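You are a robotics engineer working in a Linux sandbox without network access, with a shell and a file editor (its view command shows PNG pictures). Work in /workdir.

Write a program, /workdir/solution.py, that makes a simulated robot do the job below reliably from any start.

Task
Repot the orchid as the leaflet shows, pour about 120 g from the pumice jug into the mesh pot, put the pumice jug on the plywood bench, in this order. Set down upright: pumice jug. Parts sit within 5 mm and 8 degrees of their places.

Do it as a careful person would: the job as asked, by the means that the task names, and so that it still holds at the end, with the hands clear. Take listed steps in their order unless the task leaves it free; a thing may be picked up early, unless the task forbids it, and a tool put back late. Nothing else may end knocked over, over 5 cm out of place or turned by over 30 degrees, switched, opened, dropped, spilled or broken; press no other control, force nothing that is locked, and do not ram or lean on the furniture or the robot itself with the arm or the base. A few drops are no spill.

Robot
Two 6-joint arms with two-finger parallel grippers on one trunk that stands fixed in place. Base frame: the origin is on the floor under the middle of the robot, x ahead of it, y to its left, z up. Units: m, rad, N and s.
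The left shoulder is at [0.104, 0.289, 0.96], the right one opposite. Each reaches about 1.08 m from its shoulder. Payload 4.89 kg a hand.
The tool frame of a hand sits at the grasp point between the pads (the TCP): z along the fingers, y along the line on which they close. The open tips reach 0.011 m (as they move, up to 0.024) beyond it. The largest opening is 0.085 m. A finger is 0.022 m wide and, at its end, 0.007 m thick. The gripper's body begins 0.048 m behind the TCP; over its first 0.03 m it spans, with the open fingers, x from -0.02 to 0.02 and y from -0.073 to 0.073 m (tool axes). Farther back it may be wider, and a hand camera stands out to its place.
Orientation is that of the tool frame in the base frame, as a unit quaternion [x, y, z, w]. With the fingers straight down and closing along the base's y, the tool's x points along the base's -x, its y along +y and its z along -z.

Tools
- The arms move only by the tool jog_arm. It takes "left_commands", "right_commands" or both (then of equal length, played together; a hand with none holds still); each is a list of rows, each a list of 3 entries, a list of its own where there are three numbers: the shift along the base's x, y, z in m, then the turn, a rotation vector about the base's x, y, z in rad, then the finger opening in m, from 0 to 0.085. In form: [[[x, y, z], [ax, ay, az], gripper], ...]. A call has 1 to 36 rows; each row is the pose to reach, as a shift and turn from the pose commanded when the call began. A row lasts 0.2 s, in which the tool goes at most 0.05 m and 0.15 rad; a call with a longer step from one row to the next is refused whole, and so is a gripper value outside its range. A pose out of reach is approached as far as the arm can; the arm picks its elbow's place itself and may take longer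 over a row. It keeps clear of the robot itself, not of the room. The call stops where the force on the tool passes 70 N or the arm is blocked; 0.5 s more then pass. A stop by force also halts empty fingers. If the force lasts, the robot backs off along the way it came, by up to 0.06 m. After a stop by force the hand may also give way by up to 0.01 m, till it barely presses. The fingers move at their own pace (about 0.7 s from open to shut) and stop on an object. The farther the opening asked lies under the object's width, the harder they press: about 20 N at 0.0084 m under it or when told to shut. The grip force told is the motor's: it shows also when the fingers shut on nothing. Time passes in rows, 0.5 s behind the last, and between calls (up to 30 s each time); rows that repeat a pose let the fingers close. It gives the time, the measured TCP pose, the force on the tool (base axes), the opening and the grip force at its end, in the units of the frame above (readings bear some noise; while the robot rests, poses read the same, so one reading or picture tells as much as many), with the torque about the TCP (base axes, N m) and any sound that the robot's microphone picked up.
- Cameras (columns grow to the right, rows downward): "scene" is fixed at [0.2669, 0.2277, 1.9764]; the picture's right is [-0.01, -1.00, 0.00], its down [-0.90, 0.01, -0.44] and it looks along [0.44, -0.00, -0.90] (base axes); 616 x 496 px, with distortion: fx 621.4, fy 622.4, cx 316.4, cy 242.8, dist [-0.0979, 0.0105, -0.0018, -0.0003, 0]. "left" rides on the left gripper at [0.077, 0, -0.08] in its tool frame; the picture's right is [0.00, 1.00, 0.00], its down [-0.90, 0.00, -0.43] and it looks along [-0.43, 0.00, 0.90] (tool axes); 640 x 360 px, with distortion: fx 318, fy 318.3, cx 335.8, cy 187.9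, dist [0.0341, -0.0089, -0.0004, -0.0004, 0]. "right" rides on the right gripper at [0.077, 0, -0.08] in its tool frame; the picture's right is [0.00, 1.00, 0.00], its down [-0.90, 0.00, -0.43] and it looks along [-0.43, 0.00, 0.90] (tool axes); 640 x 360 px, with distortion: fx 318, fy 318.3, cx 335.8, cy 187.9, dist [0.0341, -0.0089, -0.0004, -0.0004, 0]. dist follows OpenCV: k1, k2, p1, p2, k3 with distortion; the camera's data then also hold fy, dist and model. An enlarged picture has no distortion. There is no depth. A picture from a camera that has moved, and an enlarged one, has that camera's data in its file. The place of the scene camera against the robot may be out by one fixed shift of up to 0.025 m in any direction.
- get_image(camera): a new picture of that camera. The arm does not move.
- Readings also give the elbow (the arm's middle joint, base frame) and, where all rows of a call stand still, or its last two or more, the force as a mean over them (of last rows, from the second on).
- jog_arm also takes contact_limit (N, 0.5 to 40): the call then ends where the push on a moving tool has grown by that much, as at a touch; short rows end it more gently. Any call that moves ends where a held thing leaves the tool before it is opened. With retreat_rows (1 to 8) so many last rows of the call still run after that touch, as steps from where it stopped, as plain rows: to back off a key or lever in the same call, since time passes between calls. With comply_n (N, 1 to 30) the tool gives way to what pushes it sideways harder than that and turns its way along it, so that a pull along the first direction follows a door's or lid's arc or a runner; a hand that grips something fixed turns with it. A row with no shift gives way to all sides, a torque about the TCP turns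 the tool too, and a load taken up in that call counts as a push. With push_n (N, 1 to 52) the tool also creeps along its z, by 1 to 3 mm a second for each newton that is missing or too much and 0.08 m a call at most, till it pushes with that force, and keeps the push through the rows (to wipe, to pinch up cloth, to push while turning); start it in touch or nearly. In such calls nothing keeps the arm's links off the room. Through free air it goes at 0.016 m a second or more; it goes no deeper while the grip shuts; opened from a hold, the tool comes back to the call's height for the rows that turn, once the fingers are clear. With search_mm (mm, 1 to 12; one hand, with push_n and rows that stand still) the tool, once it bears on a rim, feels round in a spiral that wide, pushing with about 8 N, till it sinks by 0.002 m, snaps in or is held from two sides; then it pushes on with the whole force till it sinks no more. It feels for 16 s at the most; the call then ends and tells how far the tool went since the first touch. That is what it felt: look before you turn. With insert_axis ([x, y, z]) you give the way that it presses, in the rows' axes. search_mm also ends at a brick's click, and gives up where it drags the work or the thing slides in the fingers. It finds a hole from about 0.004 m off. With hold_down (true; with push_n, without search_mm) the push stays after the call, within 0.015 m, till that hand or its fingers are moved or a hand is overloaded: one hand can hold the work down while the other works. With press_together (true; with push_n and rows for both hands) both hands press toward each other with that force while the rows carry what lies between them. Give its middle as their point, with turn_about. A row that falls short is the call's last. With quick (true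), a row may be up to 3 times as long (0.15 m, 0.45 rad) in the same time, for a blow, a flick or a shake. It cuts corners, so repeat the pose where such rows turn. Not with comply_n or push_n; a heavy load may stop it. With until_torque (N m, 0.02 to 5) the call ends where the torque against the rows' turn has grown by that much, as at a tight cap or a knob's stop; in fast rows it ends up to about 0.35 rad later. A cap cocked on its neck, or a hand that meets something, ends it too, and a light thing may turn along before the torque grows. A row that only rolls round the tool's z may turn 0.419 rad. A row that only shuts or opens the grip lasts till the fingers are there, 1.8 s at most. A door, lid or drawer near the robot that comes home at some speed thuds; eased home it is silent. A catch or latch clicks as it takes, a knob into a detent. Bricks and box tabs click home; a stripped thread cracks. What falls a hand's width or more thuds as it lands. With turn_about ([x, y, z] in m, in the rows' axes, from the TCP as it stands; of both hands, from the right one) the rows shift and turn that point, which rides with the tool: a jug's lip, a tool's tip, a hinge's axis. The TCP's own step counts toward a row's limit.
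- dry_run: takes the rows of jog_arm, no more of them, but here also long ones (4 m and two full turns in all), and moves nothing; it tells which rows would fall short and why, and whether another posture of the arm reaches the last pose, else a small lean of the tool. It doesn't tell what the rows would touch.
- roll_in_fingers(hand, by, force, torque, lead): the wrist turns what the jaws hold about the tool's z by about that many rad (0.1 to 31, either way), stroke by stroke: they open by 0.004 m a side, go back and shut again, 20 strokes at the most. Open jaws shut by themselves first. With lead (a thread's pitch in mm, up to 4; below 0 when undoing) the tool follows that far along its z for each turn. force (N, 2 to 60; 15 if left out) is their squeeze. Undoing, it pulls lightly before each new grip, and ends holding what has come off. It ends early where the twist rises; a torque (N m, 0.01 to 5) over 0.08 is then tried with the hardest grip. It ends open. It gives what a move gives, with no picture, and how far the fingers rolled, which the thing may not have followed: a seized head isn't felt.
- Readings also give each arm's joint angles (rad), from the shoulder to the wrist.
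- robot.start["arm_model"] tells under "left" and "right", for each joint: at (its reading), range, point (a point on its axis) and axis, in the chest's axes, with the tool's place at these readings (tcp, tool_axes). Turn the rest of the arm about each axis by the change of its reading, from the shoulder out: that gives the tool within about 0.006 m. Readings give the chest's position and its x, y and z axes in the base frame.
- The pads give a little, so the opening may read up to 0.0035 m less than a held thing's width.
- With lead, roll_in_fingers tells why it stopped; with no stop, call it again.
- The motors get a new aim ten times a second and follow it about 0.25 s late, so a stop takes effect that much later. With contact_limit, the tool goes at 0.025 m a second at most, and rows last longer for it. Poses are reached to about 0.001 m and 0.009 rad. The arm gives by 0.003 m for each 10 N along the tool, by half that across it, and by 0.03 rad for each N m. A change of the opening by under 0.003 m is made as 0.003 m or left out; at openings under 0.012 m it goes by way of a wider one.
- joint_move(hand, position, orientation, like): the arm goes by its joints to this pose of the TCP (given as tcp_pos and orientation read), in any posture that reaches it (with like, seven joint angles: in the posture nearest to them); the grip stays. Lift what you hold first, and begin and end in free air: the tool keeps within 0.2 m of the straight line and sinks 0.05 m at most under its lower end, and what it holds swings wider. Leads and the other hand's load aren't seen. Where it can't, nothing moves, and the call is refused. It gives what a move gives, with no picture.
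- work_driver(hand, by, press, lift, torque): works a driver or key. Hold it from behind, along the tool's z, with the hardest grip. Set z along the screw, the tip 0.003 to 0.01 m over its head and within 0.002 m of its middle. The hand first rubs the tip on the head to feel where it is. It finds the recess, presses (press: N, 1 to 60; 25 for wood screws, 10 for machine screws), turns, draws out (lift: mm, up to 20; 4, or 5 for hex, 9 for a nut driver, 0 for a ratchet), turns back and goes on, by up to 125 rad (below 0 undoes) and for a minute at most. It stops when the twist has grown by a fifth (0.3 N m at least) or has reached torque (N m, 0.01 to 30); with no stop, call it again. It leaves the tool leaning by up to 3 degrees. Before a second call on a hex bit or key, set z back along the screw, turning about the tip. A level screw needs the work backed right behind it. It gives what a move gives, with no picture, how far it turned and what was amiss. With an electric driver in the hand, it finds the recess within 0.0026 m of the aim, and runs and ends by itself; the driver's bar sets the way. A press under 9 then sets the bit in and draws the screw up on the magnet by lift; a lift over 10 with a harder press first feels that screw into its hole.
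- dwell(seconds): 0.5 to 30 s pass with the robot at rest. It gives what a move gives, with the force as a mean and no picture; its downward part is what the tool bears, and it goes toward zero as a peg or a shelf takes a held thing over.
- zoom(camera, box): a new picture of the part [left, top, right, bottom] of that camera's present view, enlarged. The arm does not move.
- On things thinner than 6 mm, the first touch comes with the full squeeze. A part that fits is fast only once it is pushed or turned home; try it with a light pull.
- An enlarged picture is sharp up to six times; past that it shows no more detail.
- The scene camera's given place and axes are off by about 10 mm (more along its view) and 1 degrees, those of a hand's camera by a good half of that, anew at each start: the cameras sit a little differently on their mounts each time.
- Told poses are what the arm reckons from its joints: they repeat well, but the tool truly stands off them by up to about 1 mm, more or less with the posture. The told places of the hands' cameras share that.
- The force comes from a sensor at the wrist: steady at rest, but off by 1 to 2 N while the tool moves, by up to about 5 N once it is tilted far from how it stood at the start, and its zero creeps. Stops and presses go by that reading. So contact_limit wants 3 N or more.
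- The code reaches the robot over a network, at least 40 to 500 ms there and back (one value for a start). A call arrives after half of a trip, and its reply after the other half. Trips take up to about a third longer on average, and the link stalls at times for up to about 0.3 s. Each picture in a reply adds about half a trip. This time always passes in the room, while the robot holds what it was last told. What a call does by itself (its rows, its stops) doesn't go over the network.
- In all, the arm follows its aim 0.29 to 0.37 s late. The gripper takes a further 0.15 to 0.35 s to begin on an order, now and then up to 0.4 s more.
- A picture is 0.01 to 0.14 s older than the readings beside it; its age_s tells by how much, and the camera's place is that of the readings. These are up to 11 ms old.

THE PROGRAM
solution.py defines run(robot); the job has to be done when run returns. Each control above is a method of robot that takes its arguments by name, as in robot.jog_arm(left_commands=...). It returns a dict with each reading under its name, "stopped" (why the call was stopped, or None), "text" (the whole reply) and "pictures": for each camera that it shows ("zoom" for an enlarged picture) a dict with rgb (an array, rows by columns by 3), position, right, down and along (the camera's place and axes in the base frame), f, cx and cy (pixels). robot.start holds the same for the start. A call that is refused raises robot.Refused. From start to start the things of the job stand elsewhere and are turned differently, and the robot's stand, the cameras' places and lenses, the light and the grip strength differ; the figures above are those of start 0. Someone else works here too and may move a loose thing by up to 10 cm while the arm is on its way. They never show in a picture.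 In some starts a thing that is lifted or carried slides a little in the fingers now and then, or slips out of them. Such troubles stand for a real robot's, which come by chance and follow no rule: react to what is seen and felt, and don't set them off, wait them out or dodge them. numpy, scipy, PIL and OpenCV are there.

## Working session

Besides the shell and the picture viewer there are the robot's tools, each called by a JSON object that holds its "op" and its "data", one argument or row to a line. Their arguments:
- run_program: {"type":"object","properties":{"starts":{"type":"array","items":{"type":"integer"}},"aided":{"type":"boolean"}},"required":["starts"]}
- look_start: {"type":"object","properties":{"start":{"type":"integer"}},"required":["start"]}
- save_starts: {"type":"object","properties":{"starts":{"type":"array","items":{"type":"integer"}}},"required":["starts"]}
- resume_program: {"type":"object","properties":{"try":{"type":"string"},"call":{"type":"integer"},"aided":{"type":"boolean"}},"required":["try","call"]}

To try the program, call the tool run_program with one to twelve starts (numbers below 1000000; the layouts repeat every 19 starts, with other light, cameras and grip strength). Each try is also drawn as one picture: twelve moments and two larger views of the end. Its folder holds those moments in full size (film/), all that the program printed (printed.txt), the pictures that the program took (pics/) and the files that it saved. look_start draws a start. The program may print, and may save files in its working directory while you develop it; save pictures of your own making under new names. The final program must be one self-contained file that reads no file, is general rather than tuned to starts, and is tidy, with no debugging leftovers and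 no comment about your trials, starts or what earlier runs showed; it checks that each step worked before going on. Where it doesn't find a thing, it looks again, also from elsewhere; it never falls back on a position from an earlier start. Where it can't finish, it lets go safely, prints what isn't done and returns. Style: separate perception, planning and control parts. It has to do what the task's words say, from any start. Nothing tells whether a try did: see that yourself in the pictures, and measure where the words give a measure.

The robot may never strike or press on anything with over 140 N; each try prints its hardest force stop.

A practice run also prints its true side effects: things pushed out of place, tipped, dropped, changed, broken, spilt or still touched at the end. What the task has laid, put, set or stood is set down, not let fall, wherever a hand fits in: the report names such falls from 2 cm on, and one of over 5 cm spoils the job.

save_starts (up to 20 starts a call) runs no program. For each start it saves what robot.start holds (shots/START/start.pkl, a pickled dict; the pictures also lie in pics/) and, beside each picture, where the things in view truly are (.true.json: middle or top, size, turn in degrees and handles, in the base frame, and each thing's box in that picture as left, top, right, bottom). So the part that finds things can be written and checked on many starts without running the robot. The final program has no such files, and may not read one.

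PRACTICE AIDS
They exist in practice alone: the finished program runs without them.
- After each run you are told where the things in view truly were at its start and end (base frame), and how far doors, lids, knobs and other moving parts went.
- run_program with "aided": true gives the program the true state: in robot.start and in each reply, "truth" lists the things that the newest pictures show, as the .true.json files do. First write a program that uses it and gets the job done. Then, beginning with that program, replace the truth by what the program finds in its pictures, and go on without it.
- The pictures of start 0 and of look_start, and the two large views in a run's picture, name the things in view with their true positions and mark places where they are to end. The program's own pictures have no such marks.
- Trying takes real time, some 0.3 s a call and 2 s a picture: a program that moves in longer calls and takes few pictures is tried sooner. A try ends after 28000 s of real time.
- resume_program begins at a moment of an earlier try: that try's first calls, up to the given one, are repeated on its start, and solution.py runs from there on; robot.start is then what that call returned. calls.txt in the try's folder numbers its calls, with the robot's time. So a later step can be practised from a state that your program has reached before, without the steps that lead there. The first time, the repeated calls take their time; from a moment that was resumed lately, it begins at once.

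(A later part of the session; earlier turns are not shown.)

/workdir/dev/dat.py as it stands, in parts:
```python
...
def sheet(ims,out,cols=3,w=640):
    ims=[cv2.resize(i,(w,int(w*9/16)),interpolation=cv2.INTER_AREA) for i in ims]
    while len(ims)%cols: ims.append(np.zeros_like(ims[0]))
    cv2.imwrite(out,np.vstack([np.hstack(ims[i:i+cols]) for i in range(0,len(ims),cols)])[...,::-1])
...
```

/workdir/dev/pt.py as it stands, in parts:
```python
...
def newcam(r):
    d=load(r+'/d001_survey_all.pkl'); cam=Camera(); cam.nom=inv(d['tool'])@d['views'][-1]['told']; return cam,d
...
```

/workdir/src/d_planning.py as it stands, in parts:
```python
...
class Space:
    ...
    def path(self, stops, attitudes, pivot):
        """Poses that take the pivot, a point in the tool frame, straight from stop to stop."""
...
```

```bash
cd /workdir; cat src/e_control.py src/f_job.py
```

```text
# ======================================================================================
# Control
# ======================================================================================

class Arm:
    """One arm with its gripper and camera. Rows count from the pose last commanded, so that is kept here."""

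    def __init__(self, robot, side):
        self.robot, self.side = robot, side
        self.kinematics = Kinematics(robot.start, side)
        self.reading = robot.start
        self.aim, self.opening = self.pose(), 0.085
        self.mount = np.zeros(6)
        self.finder = self.picture()
        self.camera = inv(self.pose()) @ self.finder.told

    def pose(self):
        swing = Rotation.from_quat(self.reading[f"{self.side}_orientation"]).as_rotvec()
        return rigid(self.reading[f"{self.side}_tcp_pos"], swing)

    def width(self):
        return self.reading[f"{self.side}_grip_width"]

    def play(self, poses, **options):
        """One row for each pose; False if the arm was stopped or fell short."""
        for first in range(0, len(poses), 36):
            batch = poses[first:first + 36]
            rows = [[(spot(pose) - spot(self.aim)).tolist(), rotvec(self.aim, pose).tolist(),
                     self.opening] for pose in batch]
            self.reading = self.robot.jog_arm(**{f"{self.side}_commands": rows}, **options)
            self.aim = batch[-1]
            if self.reading["stopped"] or norm(spot(self.pose()) - spot(self.aim)) > 0.006:
                self.aim = self.pose()
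                return False
        return True

    def follow(self, poses, step=0.04, **options):
        return self.play(resample([self.aim, *poses], step, 4.8) + [poses[-1]], **options)

    def feel(self, poses, step=0.005):
        """Follows the poses slowly; False if it touched something on the way."""
        return self.follow(poses, step, contact_limit=4)

    def grip(self, opening):
        self.opening = opening
        self.play([self.aim] * 3)

    def picture(self):
        return View(self.robot.get_image(camera=self.side)["pictures"][self.side], self.mount)

    def close_up(self, points):
        """An enlarged picture that takes in the points."""
        self.finder.pose = self.pose() @ self.camera
        pixels, size = self.finder.project(points), np.array(self.finder.rgb.shape[1::-1])
        half = size * np.clip(((np.ptp(pixels, axis=0) + 36) / size).max(), 1 / 5, 1) / 2
        middle = np.clip((pixels.min(0) + pixels.max(0)) / 2, half, size - half)
        box = np.r_[middle - half, middle + half].astype(int).tolist()
        return View(self.robot.zoom(camera=self.side, box=box)["pictures"]["zoom"], self.mount)


# ======================================================================================
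# The job
# ======================================================================================

PARKED = at([0.45, -0.45, 1.2]) @ DOWN
SURVEY = [at(place, yaw) @ DOWN for place, yaw in (
    ([0.5, 0.33, 1.22], 0), ([0.7, 0.4, 1.2], -85), ([0.66, -0.03, 1.2], 75), ([0.52, 0.0, 1.22], -10))]
# Views for measuring the camera's mount: what to look at, heading, slant and spin.
CALIBRATION = ((RISER, 0, 10, 0), (RISER, 70, 35, 0), (RISER, -70, 35, 0), (RISER, -20, 30, -110),
               (COVER, 0, 45, 0), (COVER, 0, 20, 70))
# Views for measuring a thing: distance, and the heading and slant of each.
SIDES = {COVER: (0.28, (0, 20)), RISER: (0.26, (0, 12)), MESH: (0.24, (0, 20)), CONE: (0.24, (0, 15)),
         ORCHID: (0.34, (45, 35), (-30, 35)), CANE: (0.28, (45, 40), (-30, 40)),
         GAUGE: (0.2, (30, 40), (-35, 40)), TAG: (0.2, (30, 40), (-35, 40)), JUG: (0.28, (0, 20))}


class Job:
    def __init__(self, robot):
        self.robot = robot
        self.arm, self.helper = Arm(robot, "left"), Arm(robot, "right")
        self.places = {}
        self.tries = 0
        self.bench, self.clutter = None, None

    def space(self, arm, *without):
        clouds = [apply(pose, part.surface) for part, pose in self.places.items() if part not in without]
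        return Space(arm.kinematics, self.bench, clouds + [self.clutter])

    def seat(self, part):
        host, place = SEATS[part]
        return self.places[host] @ place

    def travel(self, arm, way):
        if not arm.follow([*way[::2], way[-1]]):
            raise Failed(f"stopped on the way {arm.reading['stopped']} {spot(arm.pose())} {spot(way[-1])}")

    def view(self, part, distance, heading, slant, spin=0):
        arm, space = self.arm, self.space(self.arm)
        points = apply(self.places[part], part.surface)
        target = (points.min(0) + points.max(0)) / 2
        blockers = self.space(arm, part, COVER, MESH, HOLDER, OLD_POT, RISER, CONE)
        for pose in viewpoints(space, blockers, arm.camera, target, distance, heading, slant, spin):
            way = space.route(arm.aim, pose, max(arm.opening, 0.01))
            if way is not None:
                self.travel(arm, way)
                arm.grip(0.085)
                return arm.close_up(points)
        raise Failed(f"no way to look at the {part.name}")

    def look(self, part):
        distance, *sides = SIDES[part]
        self.measure(part, [self.view(part, distance, *side) for side in sides], "look")

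    def choose(self, part, goals, style):
        """The cheapest transfer that the hand can get to and carry out, with the way to it."""
        space, whole = self.space(self.arm, part), self.space(self.arm)
        for plan in islice(plan_transfers(space, style, self.places[part], goals, style.grasps, style.lift, style.entry), 20):
            if space.route(plan.lift[-1], plan.entry[0], style.held[1], load_points(part, plan.held),
                           spot(plan.held)) is not None:
                way = whole.route(self.arm.aim, plan.approach[0], style.opening)
                if way is not None:
                    return plan, way
        return None

    def holds(self, part):
        return part.held[0] <= self.arm.width() <= part.held[1]

    def take(self, part, goals, style=None):
        arm, style = self.arm, style or part
        choice = self.choose(part, goals, style)
        if choice is None and part is MESH:
            choice = self.choose(part, [(goals[0][0] @ turn(Z, a), abs(a) / 100) for a in (30, -30, 60, -60, 100, -100)], style)
        elif choice is None and part is CONE:
            choice = self.choose(part, [(at(p), c) for p, c in sorted(free_places(self.space(arm, part), part, self.bench * [1, 0, 1] + [0.15, 0.1, 0]), key=lambda r: r[1])[:3]], style)
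        if choice is None:
            raise Failed(f"no way to move the {part.name}")
        plan, way = choice
        arm.opening = style.opening
        self.travel(arm, way)
        before = self.places[part]
        self.measure(part, [arm.close_up(apply(before, part.surface))], "near")
        shift = self.places[part] @ inv(before)
        if norm(spot(self.places[part]) - spot(before)) > 0.004:
            log("MOVED", part.name, spot(self.places[part]) - spot(before))
            self.look(part)
            return self.take(part, goals, style)
        before = self.places[part]
        ok = arm.feel(shift @ plan.approach)
        self.measure(part, [arm.close_up(apply(before, part.surface))], "around")
        if not ok or norm(spot(self.places[part]) - spot(before)) > 0.003:
            log("RETRY approach", part.name, ok, spot(self.places[part]) - spot(before), spot(arm.pose()) - spot(plan.approach[-1]))
            arm.follow([plan.approach[0]], 0.01)
            self.look(part)
            return self.take(part, goals, style)
        arm.grip(style.squeeze)
        if not self.holds(style) or not arm.follow(shift @ plan.lift, 0.01) or not self.holds(style):
            self.measure(part, [arm.picture()], "lost")
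            log("RETRY lost", part.name, arm.width(), arm.reading['stopped'], spot(arm.pose()) - spot(plan.lift[0]))
            self.tries += 1
            if self.tries > 3:
                raise Failed("lost")
            arm.grip(style.opening)
            arm.follow([at(0.06 * Z) @ arm.aim], 0.01)
            self.look(part)
            return self.take(part, goals, style)
        self.in_hand(part, plan.held, "lifted")
        return plan

    def carry(self, part, held, pose):
        arm = self.arm
        way = self.space(arm, part).route(arm.aim, pose, arm.width() + 0.002, load_points(part, held), spot(held))
        if way is None:
            raise Failed("no way to carry")
        self.travel(arm, way)
        self.in_hand(part, held, "carried")

    def put(self, part, plan, style=None):
        arm, style = self.arm, style or part
        self.carry(part, plan.held, plan.entry[0])
        seat = plan.entry[-1]
        if not self.holds(style):
            log("DROPPED", part.name, arm.width())
            self.measure(part, [arm.picture()], "lost")
            return
        if arm.feel([*plan.entry[:-1], at(0.005 * Z) @ seat]):
            arm.feel([at(-0.008 * Z) @ seat], 0.001)
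        self.in_hand(part, plan.held, f"seated {(spot(arm.pose()) - spot(seat)) * 1000}")
        arm.grip(style.release)
        arm.follow(plan.retreat, 0.01)
        self.places[part] = plan.goal
        self.verify(part)

    def fetch_jug(self):
        space = self.space(self.arm, JUG)
        grasps = pouring_grasps(space, self.places[MESH])
        style = replace(JUG_BY_HANDLE, grasps=grasps)
        if plan_end(space, style, grasps, self.places[JUG], style.lift, style.opening)[0].min() > 1:
            self.put(JUG, self.take(JUG, jug_stations(space, self.places[JUG], grasps)[:8]))
            self.look(JUG)
        return self.take(JUG, [(self.places[JUG], 0)], style)

    def run(self):
        self.helper.follow([PARKED])
        views = []
        for pose in SURVEY:
            self.arm.follow([pose])
            views.append(self.arm.picture())
        self.read_bench(views)
        self.calibrate([(part, self.view(part, 0.26, *side)) for part, *side in CALIBRATION])
        for part in SEATS:
            for attempt in range(3):
                self.look(part)
                error = inv(self.seat(part)) @ self.places[part]
                if norm(spot(error)) < 0.005 and abs(wrap(yaw_of(error), part.period)) < 7.6:
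                    break
                near = norm(spot(error)) < 0.02
                style = replace(part, lift=0.004, entry=0.004) if near else part
                self.put(part, self.take(part, [(self.seat(part), 0)], style), style)
        self.look(JUG)
        plan = self.fetch_jug()
        self.pour(plan)
        self.put(JUG, plan, JUG_BY_HANDLE)


def run(robot):
    try:
        Job(robot).run()
    except Failed as failure:
        print("Not done:", failure)
```

```bash
cd /workdir; for f in dat pt t_cal world0 aided resume x1 x2 gauge0 logs t_pg; do echo "#### $f"; cat dev/$f.py; done; ls runs; cat mont.py
```

```text
#### dat
import pickle,glob,sys,cv2,numpy as np
sys.path.insert(0,'/workdir')
def load(path):
    d=pickle.load(open(path,'rb')); 
    for v in d['views']: v['rgb']=cv2.imdecode(v['png'],1)
    return d
def sheet(ims,out,cols=3,w=640):
    ims=[cv2.resize(i,(w,int(w*9/16)),interpolation=cv2.INTER_AREA) for i in ims]
    while len(ims)%cols: ims.append(np.zeros_like(ims[0]))
    cv2.imwrite(out,np.vstack([np.hstack(ims[i:i+cols]) for i in range(0,len(ims),cols)])[...,::-1])
def mkview(S,v,mount,*more):
    T=v['told']
    return S.View(dict(rgb=v['rgb'],position=T[:3,3],right=T[:3,0],down=T[:3,1],along=T[:3,2],f=v['focal'][0],fy=v['focal'][1],cx=v['centre'][0],cy=v['centre'][1],dist=v['lens']),mount,*more)
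RUNS=['runs/029_start117','runs/031_start100']+sorted(glob.glob('runs/032_*'))
#### pt
import sys,time; sys.path[:0]=['/workdir','/workdir/dev']
from dat import *
import solution as S
from solution import *
np.set_printoptions(precision=1,suppress=True,linewidth=220)
PARTS={p.name:p for p in (COVER,OLD_POT,HOLDER,RISER,MESH,CONE,ORCHID,CANE,GAUGE,TAG,JUG)}
def views(d,cam):
    # tool from told camera
    out=[]
    for v in d['views']:
        tool=v['told']@inv(cam.nom) if hasattr(cam,'nom') else d['tool']
        out.append(mkview(S,v,cam,finger_corners(tool,d['width'] if d['kind'] not in('survey','calib') else 0.085)))
    return out
def newcam(r):
    d=load(r+'/d001_survey_all.pkl'); cam=Camera(); cam.nom=inv(d['tool'])@d['views'][-1]['told']; return cam,d
def draw(v,part,pose,k=1):
    im=np.uint8(np.clip(np.exp(v.light)-8,0,255)*(0.6+0.4*v.clear[...,None])); im=cv2.resize(im,None,fx=k,fy=k,interpolation=cv2.INTER_CUBIC); L=LOOKS[part]
    dot=lambda p,c:cv2.circle(im,tuple(np.int32((p+0.5)*k*8-4)),10,c,-1,cv2.LINE_AA,3)
    for name,sign,P in L.marks:
        for p in v.project(apply(pose,P)): dot(p,(0,255,255) if sign>0 else (255,0,255))
    if L.edges is not None:
        for p in v.project(apply(pose,outline(L,pose,v)[:,0])): dot(p,(255,0,0))
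    return im

CAL=lambda:pickle.load(open('/workdir/dev/cal.pkl','rb'))
def each(pattern,runs=RUNS):
    cal=CAL()
    for r in runs:
        cam,_=newcam(r); cam.mount,cam.wood=cal[r]
        for f in sorted(glob.glob(f'{r}/d*{pattern}*.pkl')):
            d=load(f); yield r[-3:]+' '+f.split('/')[-1][1:4],d,views(d,cam)
def rgb(v): return np.uint8(np.clip(np.exp(v.light)-8,0,255))
def plane(v,pose,u,w,half,res):
    a=np.arange(-half[0],half[0],res); b=np.arange(-half[1],half[1],res)
    P=apply(pose,a[None,:,None]*np.array(u)+b[:,None,None]*np.array(w))
    return cv2.remap(rgb(v),np.float32(v.project(P)),None,cv2.INTER_CUBIC)
def grid(im,half,res,step=0.01):
    im=np.ascontiguousarray(im); ov=im.copy(); H,W=im.shape[:2]
    for k in range(-50,51):
        x=int(round((k*step+half[0])/res)); y=int(round((k*step+half[1])/res)); col=(255,0,0) if k==0 else (0,255,255) if k%5==0 else (255,255,255)
        cv2.line(ov,(x,0),(x,H),col,1); cv2.line(ov,(0,y),(W,y),col,1)
    return cv2.addWeighted(im,0.7,ov,0.3,0)
#### t_cal
import sys; sys.path[:0]=['/workdir','/workdir/dev']
from pt import *
cal={}
for r in RUNS:
    t=time.time(); cam,d=newcam(r); V=views(d,cam)
    cam.wood=np.median(np.vstack([v.light[v.colour('wood',1.0)>0.5] for v in V]),0); V=views(d,cam)
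    W={COVER:find(COVER,V,0.74)[1]}
    W,n,res,m0=calibrate(cam,[(COVER,v) for v in V],W); V=views(d,cam); e0=(spot(W[COVER])-spot(d['places']['cover pot']))*1000
    o=[]
    for p in (RISER,MESH,CONE,ORCHID,CANE,TAG,JUG):
        sc,P,su=find(p,V,W[COVER][2,3]+(0.006 if p in (CANE,TAG) else 0.004 if p is ORCHID else 0)); T=d['places'][p.name]; W[p]=P
        o.append(f"{p.name[:4]} {norm((spot(P)-spot(T))[:2])*1000:3.0f} {wrap(yaw_of(P)-yaw_of(T),p.period if p is not TAG else 180):4.0f} {sc:.2f} {su:.2f}")
    c=load(r+'/d002_calib_all.pkl'); sg=[(PARTS[n],v) for n,v in zip(c['parts'],views(c,cam))]+[(p,v) for p in (COVER,RISER) for v in V]
    W,n2,res,m=calibrate(cam,sg,W)
    print(r[-3:],n,n2,e0.round(),' | '.join(o),f"{time.time()-t:.0f}s",flush=True)
    cal[r]=(cam.mount,cam.wood)
pickle.dump(cal,open('/workdir/dev/cal.pkl','wb'))
#### world0
import sys,json,glob,pickle,time
sys.path.insert(0,'/workdir/dev')
from lay import layout
np.set_printoptions(precision=3,suppress=True,linewidth=200)
TRUTH={RISER:'pot riser',MESH:'mesh pot',CONE:'air cone',ORCHID:'potbound orchid',CANE:'green cane',GAUGE:'water level gauge',TAG:'yellow name tag',JUG:'pumice jug'}
def true_pose(part,t):
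    c=np.array(t['centre']); c[2]=t['foot_top_z'][0]; y=t['yaw']
    if part is JUG: c=c-0.019*toward(y)
    if part is ORCHID: c=c+0.0043*toward(y)-0.004*Z
    if part is MESH: y+=90
    if part is TAG: y-=90
    return at(c,y)
def true_world(T):
    W={p:true_pose(p,T[n]) for p,n in TRUTH.items() if n in T}
    g=spot(W[GAUGE]); C=np.array([round(g[0]+0.145,2),round(g[1]-0.14-0.001,2)+0.001,0.74])
    W[COVER]=at(C); W[HOLDER]=at(C+[-0.145,0.14,0])
    if ORCHID in W: W[OLD_POT]=at(np.r_[spot(W[ORCHID])[:2],0.74])
    return W,np.array([C[0]-0.265,C[1]+0.374,0.74]),block(C+[-0.2,-0.7,0],C+[0.1,-0.385,0.125],0.01)
#### aided

def log(*a):
    with open('log.txt','a') as f: print(*a,file=f)
_n=[0]
def _save(job,kind,name,views,**more):
    _n[0]+=1
    pack=[dict(png=cv2.imencode('.png',v.rgb)[1],told=v.told,focal=v.focal,centre=v.centre,lens=v.lens) for v in views]
    pickle.dump(dict(kind=kind,name=name,views=pack,places={p.name:P for p,P in job.places.items()},truth=dict(_T),tool=job.arm.pose(),width=job.arm.width(),**more),open(f'd{_n[0]:03d}_{kind}_{name.replace(" ","")}.pkl','wb'))
_T={}
def _truth(job):
    T={t['name']:t for t in job.robot.get_image(camera='left')['truth']}; _T.update(T); return T
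_pic=Arm.picture
def _picture(arm):
    r=arm.robot.get_image(camera=arm.side); _T.update({t['name']:t for t in r['truth']}); return View(r['pictures'][arm.side],arm.mount)
Arm.picture=_picture
def _read_bench(job,views):
    job.places,job.bench,job.clutter=true_world(_T); _save(job,'survey','all',views)
def _calibrate(job,pairs): _save(job,'calib','all',[v for p,v in pairs],parts=[p.name for p,v in pairs])
def _measure(job,part,views,kind):
    T=_truth(job); _save(job,kind,part.name,views)
    for p,n in TRUTH.items():
        if n in T:
            P=true_pose(p,T[n])
            if norm(spot(P)-spot(job.places[p]))>0.008: log('   (differs',p.name,(spot(P)-spot(job.places[p]))*1000,'yaw',round(wrap(yaw_of(P)-yaw_of(job.places[p]))),'tilt',T[n]['tilt'],'t',round(job.arm.reading['time']),'at',kind,part.name,')')
            if p is part:
                if p is CANE and P[2,3]<0.75:
                    hole=spot(job.places[HOLDER])+[0,0.05,0.02]; d=np.array(T[n]['centre'])-hole; d/=norm(d); P=rigid(np.array(T[n]['centre'])-0.1*d,np.cross(Z,d))
                job.places[p]=P
    t=T.get('glazed cover pot')
    if t and norm(np.array(t['centre'][:2])-spot(job.places[COVER])[:2])>0.004: log('   (differs cover',t['centre'],spot(job.places[COVER]))
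def _err(part,t,E):
    P=true_pose(part,t)
    if part is CANE: return ((np.array(t['centre'])-apply(E,0.1*Z))*1000).round(1),'tilt',t['tilt']
    return ((spot(P)-spot(E))*1000).round(1),'yaw',round(wrap(yaw_of(P)-yaw_of(E),part.period)),'tilt',t['tilt']
def _in_hand(job,part,held,tag):
    _T.pop(TRUTH[part],None); views=[job.arm.picture()]
    if 'seated' not in tag: views.append(job.arm.close_up(apply(job.arm.pose()@held,part.surface))); _save(job,tag,part.name,views,held=held)
    t=_T.get(TRUTH[part])
    if t: log('  ',part.name,tag,'w',job.arm.width(),'err',*_err(part,t,job.arm.pose()@held),'t',round(job.arm.reading['time']))
def _verify(job,part):
    T=_truth(job); t=T.get(TRUTH[part]); E=job.places[part]
    if t: log(part.name,'PLACED err',*_err(part,t,E),'t',round(job.arm.reading['time']))
def _pour(job,plan): pass
_run=Job.run
def _r(job):
    try: _run(job)
    except Failed as f: log('FAILED',f)
Job.run=_r
Job.read_bench,Job.calibrate,Job.measure,Job.in_hand,Job.verify,Job.pour=_read_bench,_calibrate,_measure,_in_hand,_verify,_pour
#### resume

def shot(robot,name,P,half,cam='scene'):
    c=robot.get_image(camera=cam)['pictures'][cam]
    d=np.array(P)-c['position']; z=d@c['along']; x=c['cx']+c['f']*(d@c['right'])/z; y=c['cy']+c['f']*(d@c['down'])/z
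    H,W=c['rgb'].shape[:2]; hh=min(max(half*c['f']/z,H/12),H/2); hw=hh*W/H; x=np.clip(x,hw,W-hw); y=np.clip(y,hh,H-hh)
    cv2.imwrite(name+'.png',robot.zoom(camera=cam,box=[int(x-hw),int(y-hh),int(x+hw),int(y+hh)])['pictures']['zoom']['rgb'][...,::-1])
def resumed(robot):
    if 'arm_model' not in robot.start: robot.start['arm_model']=ARM_MODEL
    job=Job(robot)
    if robot.start['left_finger_force']>5: job.arm.opening=0.0
    else: job.arm.opening=min(0.085,robot.start['left_grip_width'])
    return job
def look_pose(P, eye, up):
    al=np.array(P,float)-eye; al/=np.linalg.norm(al); dn=-np.array(up,float); dn-=al*(dn@al); dn/=np.linalg.norm(dn); rt=np.cross(dn,al)
    a=np.radians(25.6); M=np.column_stack([[0,1,0],[-np.cos(a),0,-np.sin(a)],[-np.sin(a),0,np.cos(a)]])
    T=np.eye(4); T[:3,:3]=np.column_stack([rt,dn,al])@M.T; T[:3,3]=np.array(eye)-T[:3,:3]@[0.077,0,-0.08]; return T
ARM_MODEL={'left': {'at': [0.01257, 0.13736, 0.0, 1.43169, 1.56853, 1.57045, 0.01292], 'range': [[-2.96706, 2.96706], [-1.65806, 1.95477], [0.0, 0.0], [0.03491, 2.86234], [-1.15192, 4.76475], [-2.96706, 2.96706], [-3.05433, 3.05433]], 'point': [[0.06, 0.42, 0.0], [0.0583, 0.282, 0.0], [0.0583, 0.282, 0.0], [0.1181, 0.4123, 0.421], [0.51, 0.4074, 0.4217], [0.5085, 0.2804, 0.4217], [0.6084, 0.2791, 0.3216]], 'axis': [[0.0, 0.0, -1.0], [0.0125, 0.9999, 0.0], [0.0, 0.0, 0.0], [0.0125, 0.9999, 0.0], [-0.0125, -0.9999, 0.0], [0.9999, -0.0125, -0.0005], [0.0006, 0.0004, 1.0]], 'slides': [False, False, False, False, False, False, False], 'tcp': [0.6083, 0.279, 0.1796], 'tool_axes': [[-1.0, -0.0004, 0.0006], [-0.0004, 1.0, -0.0004], [-0.0006, -0.0004, -1.0]]}, 'right': {'at': [0.16877, 0.00925, 0.0, 1.39853, 1.40813, 1.57149, 0.17017], 'range': [[-2.96706, 2.96706], [-1.65806, 1.95477], [0.0, 0.0], [0.03491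, 2.86234], [-1.15192, 4.76475], [-2.96706, 2.96706], [-3.05433, 3.05433]], 'point': [[0.06, -0.42, 0.0], [0.0368, -0.284, 0.0], [0.0368, -0.284, 0.0], [0.0627, -0.4124, 0.425], [0.444, -0.3474, 0.4885], [0.4227, -0.2222, 0.4885], [0.5213, -0.2055, 0.3886]], 'axis': [[0.0, 0.0, 1.0], [-0.168, 0.9858, 0.0], [0.0, 0.0, 0.0], [-0.168, 0.9858, 0.0], [0.168, -0.9858, 0.0], [-0.9858, -0.168, -0.0003], [0.0004, -0.0007, -1.0]], 'slides': [False, False, False, False, False, False, False], 'tcp': [0.5214, -0.2056, 0.2465], 'tool_axes': [[-1.0, 0.0014, -0.0004], [0.0014, 1.0, -0.0007], [0.0004, -0.0007, -1.0]]}}
#### x1

def run(robot):
    job=resumed(robot); a=job.arm; pot=at([0.78,0.161,0.768])
    tool=min((g.tool for g in JUG_BY_HANDLE.grasps),key=lambda t:norm(tipped(pot,70)@t-a.aim))
    job.helper.follow([at([0.5,-0.2,1.2])@DOWN,look_pose(spot(pot)+[-0.04,0,0.1],spot(pot)+[-0.08,-0.25,0.27],-Z)]); a.follow([tipped(pot,80)@tool])
    roll=0;k=0
    for t in (80,85,88,90,92,94,96,98,100,100,100,100):
        for r in (ROLL,-ROLL):
            a.play([tipped(pot,t,x)@tool for x in np.linspace(roll,r,11)[1:]]); roll=r
        shot(robot,f'p{k:02d}',spot(pot)+[-0.04,0,0.11],0.075,'right'); k+=1
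    a.follow([tipped(pot,t)@tool for t in (100,80,60,45)])
    shot(robot,f'p{k:02d}',spot(pot)+[-0.02,0,0.1],0.075,'right')
    a.follow([at([-0.1,0,0.05])@a.aim])
    job.helper.follow([look_pose(spot(pot)+[-0.0,0,0.1],spot(pot)+[-0.14,-0.08,0.36],-X)]); shot(robot,'q',spot(pot)+[0,0,0.1],0.08,'right')
#### x2

def run(robot):
    job=resumed(robot); a=job.arm; pot=at([0.78,0.161,0.768])
    tool=min((g.tool for g in JUG_BY_HANDLE.grasps),key=lambda t:norm((tipped(pot,45)@t-a.aim)[:3,:3]))
    pot=at([0.66,0.05,0.76])
    a.follow([tipped(pot,t)@tool for t in (45,60,80,100,120,135,135,135,135,135,100,45)])
#### gauge0
import sys; sys.path[:0]=['/workdir/dev','/workdir']
from vis0 import *
import time
def rimfit(v,P):
    res=0.0005; im=cv2.GaussianBlur(v.plane(P,[1,0,0],[0,1,0],(0.06,0.06),res).astype(np.float32),(0,0),1.0)
    gx=cv2.Sobel(im,cv2.CV_32F,1,0)/8; gy=cv2.Sobel(im,cv2.CV_32F,0,1)/8
    best=None; a=np.linspace(0,2*np.pi,72,endpoint=False)
    n=im.shape[0]//2
    for r in np.arange(0.040,0.0441,0.0005):
        S=0
        for t in a:
          for k in (1,39/42):
            x=int(round(n+k*r/res*np.cos(t))); y=int(round(n+k*r/res*np.sin(t))); m=28
            g=gx[y-m:y+m+1,x-m:x+m+1]*np.cos(t)+gy[y-m:y+m+1,x-m:x+m+1]*np.sin(t)
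            S=S+np.minimum(np.linalg.norm(g,axis=2),3)
        k=np.unravel_index(S.argmax(),S.shape)
        if best is None or S.max()>best[0]: best=(S.max(),r,(k[1]-m)*res,(k[0]-m)*res)
    c=P+[best[2],best[3],0]; c=v.p+(c-v.p)*0.042/best[1]
    for reach in (0.0015,0.001):
        two=lambda x:[np.concatenate(z) for z in zip(circ(*x,0.042),circ(*x,0.039))]
        Pp,T=two(c); e=edges(v,Pp,T,np.zeros(180),reach)
        o=least_squares(lambda x:np.sum((v.project(two(x)[0])-e[0])*e[1],1)[e[2]],c,loss='cauchy',f_scale=0.5,x_scale=0.001); c=o.x
    return c,np.median(abs(o.fun))
def level(V,Cs):
    res=0.0006; a=np.arange(-0.036,0.0361,res); X,Y=np.meshgrid(a,a); hs=np.arange(-0.125,-0.02,0.001); cost=[]
    G=[cv2.cvtColor(v.rgb,cv2.COLOR_RGB2GRAY).astype(np.float32) for v in V]
    G=[np.log(cv2.GaussianBlur(g,(0,0),1.0)+10) for g in G]; G=[g-cv2.GaussianBlur(g,(0,0),8) for g in G]
    for h in hs:
        ims=[]
        for v,c,g in zip(V,Cs,G):
            uv=v.project(np.dstack([X,Y,X*0+h])+c).astype(np.float32); ims.append(cv2.remap(g,uv[...,0],uv[...,1],cv2.INTER_LINEAR))
        ims=np.array(ims); m=ims.mean(0); B=lambda z:cv2.GaussianBlur(z,(0,0),4)
        cost.append(B(ims.var(0))/(B(m*m)-B(m)**2+1e-4))
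    cost=np.array(cost); H=hs[cost.argmin(0)]; M=np.hypot(X,Y)<0.033
    return H,M,cost.min(0)
if __name__=='__main__':
  import glob; ims=[]
  for f in sorted(glob.glob(sys.argv[1]+'/g*.pkl'),key=lambda s:(len(s),s)):
    D=pickle.load(open(f,'rb')); V=[View(c,c['rgb']) for c,P in D]; t=time.time()
    F=[rimfit(v,P) for v,(c,P) in zip(V,D)]; H,M,cm=level(V,[c for c,e in F])
    print(f[-7:],' '.join(str(((c-P)*1000).round(1)) for (c,e),(_,P) in zip(F,D)),'res %.2f'%F[0][1],'h %.1f %.1f'%(125+H[M].mean()*1000,125+np.median(H[M])*1000),'cost %.2f'%np.median(cm[M]),'%.1fs'%(time.time()-t))
    ims.append(cv2.applyColorMap(((H+0.125)*2400*M).clip(0,255).astype(np.uint8),cv2.COLORMAP_JET))
  cv2.imwrite('/tmp/a.png',np.hstack(ims))
#### logs
import sys,glob,re
for f in sorted(glob.glob(f'/workdir/runs/{sys.argv[1]}*/log.txt')):
    print('==',f.split('/')[-2])
    for l in open(f):
        m=re.search(r'err \[([^\]]*)\](?: yaw (-?\d+))? tilt (\d+)',l)
        if m:
            e=max(abs(float(x)) for x in m.group(1).split()); 
            if e<3.5 and abs(int(m.group(2) or 0))<5 and int(m.group(3))<4: continue
        print(l.rstrip()[:170])
#### t_pg
import sys; sys.path[:0]=['/workdir','/workdir/dev']
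from dat import *
from solution import *
import pickle
PARTS={p.name:p for p in (COVER,OLD_POT,HOLDER,RISER,MESH,CONE,ORCHID,CANE,GAUGE,TAG,JUG)}
start=pickle.load(open('shots/0/start.pkl','rb')) if glob.glob('shots/0/start.pkl') else pickle.load(open(glob.glob('shots/*/start.pkl')[0],'rb'))
K=Kinematics(start,'left')
for s in (101,106,108,102,105,114):
    d=load(sorted(glob.glob(f'runs/032_start{s}/d*look_pumice*'))[0]); W={PARTS[n]:P for n,P in d['places'].items()}
    C=spot(W[COVER]); bench=np.array([C[0]-0.265,C[1]+0.374,0.74])
    jugs=np.array([tipped(W[MESH], tilt, roll) for tilt, roll in ((45, 0), (60, 0), (80, 0), (80, ROLL), (80, -ROLL), (STEEPEST, -ROLL), (STEEPEST, ROLL))])
    print(s,spot(W[MESH])-C,yaw_of(W[MESH]))
    for g in JUG_BY_HANDLE.grasps[::2]:
        print('  spare',K.solve(jugs@g.tool)[1].min().round(3),{p.name:(Space(K,bench,[apply(P,p.surface)]).clearance(jugs@g.tool,0.012)*1000).round().min() for p,P in W.items() if p in (ORCHID,CANE,TAG,GAUGE,OLD_POT,MESH)})
002_start0
003_start10
004_start10
005_start10
006_start10
007_start10
008_start9
009_start11
009_start16
009_start2
009_start3
009_start5
009_start7
009_start8
009_start9
010_start10
011_start10
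012_start10
013_start10
014_start10
015_start10
016_start10
017_start10
018_start10
019_start10
020_start10
021_start10
022_start10
023_start0
023_start1
023_start12
023_start18
023_start2
023_start3
023_start4
023_start5
023_start6
023_start7
024_start3
025_start2
026_start2
027_start2
028_start2
029_start114
029_start117
030_start100
030_start101
030_start102
030_start103
030_start104
030_start105
030_start106
030_start107
030_start108
030_start109
030_start110
030_start111
031_start100
032_start101
032_start102
032_start103
032_start104
032_start105
032_start106
032_start108
032_start109
032_start110
032_start111
032_start114
import sys, cv2, numpy as np
def mont(files, out, cols=3, scale=1.0):
    ims=[cv2.imread(f) if isinstance(f,str) else f for f in files]
    if scale!=1: ims=[cv2.resize(i,None,fx=scale,fy=scale,interpolation=cv2.INTER_AREA if scale<1 else cv2.INTER_CUBIC) for i in ims]
    h=max(i.shape[0] for i in ims); w=max(i.shape[1] for i in ims)
    rows=(len(ims)+cols-1)//cols
    M=np.zeros((rows*h,cols*w,3),np.uint8)
    for k,i in enumerate(ims):
        M[k//cols*h:k//cols*h+i.shape[0],k%cols*w:k%cols*w+i.shape[1]]=i
    cv2.imwrite(out,M)
if __name__=='__main__':
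    mont(sys.argv[4:],sys.argv[1],int(sys.argv[2]),float(sys.argv[3]))
```

View /workdir/start0/pics/000_scene.png

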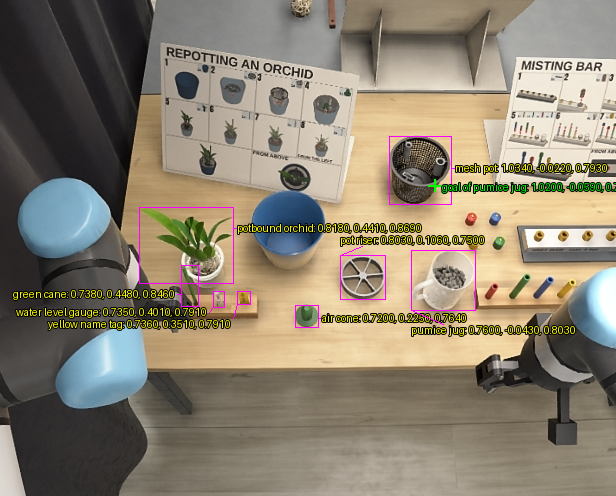

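```bash
cd /workdir; ls runs/032_start109/*.pkl | xargs -n1 basename | tr '\n' ' '; cat > /tmp/s.py <<'E'
import sys; sys.path[:0]=['/workdir','/workdir/dev']
from pt import *
ims=[]
for r in ['runs/032_start109','runs/032_start104']:
    cam,d=newcam(r); ims+=[v['rgb'] for v in d['views']]
sheet(ims,'/tmp/a.png',2,640)
E
python3 /tmp/s.py
```

```text
d001_survey_all.pkl d002_calib_all.pkl d003_look_riser.pkl d004_near_riser.pkl d005_around_riser.pkl d006_lifted_riser.pkl d007_carried_riser.pkl d008_look_riser.pkl d009_look_meshpot.pkl d010_near_meshpot.pkl d011_around_meshpot.pkl d012_lifted_meshpot.pkl d013_carried_meshpot.pkl d014_look_meshpot.pkl d015_look_aircone.pkl d016_near_aircone.pkl d017_around_aircone.pkl d018_lifted_aircone.pkl d019_carried_aircone.pkl d020_look_aircone.pkl d021_look_orchid.pkl d022_near_orchid.pkl d023_around_orchid.pkl d024_lifted_orchid.pkl d025_carried_orchid.pkl d026_look_orchid.pkl d027_look_cane.pkl d028_near_cane.pkl d029_around_cane.pkl d030_lifted_cane.pkl d031_carried_cane.pkl d032_look_cane.pkl d033_look_gauge.pkl d034_near_gauge.pkl d035_around_gauge.pkl d036_lifted_gauge.pkl d037_carried_gauge.pkl d038_look_gauge.pkl d039_look_nametag.pkl d040_near_nametag.pkl d041_around_nametag.pkl d042_lifted_nametag.pkl d043_carried_nametag.pkl d044_look_nametag.pkl d045_look_pumicejug.pkl d046_near_pumicejug.pkl d047_around_pumicejug.pkl d048_lifted_pumicejug.pkl d049_carried_pumicejug.pkl d050_look_pumicejug.pkl d051_near_pumicejug.pkl d052_around_pumicejug.pkl d053_lifted_pumicejug.pkl d054_carried_pumicejug.pkl 
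```

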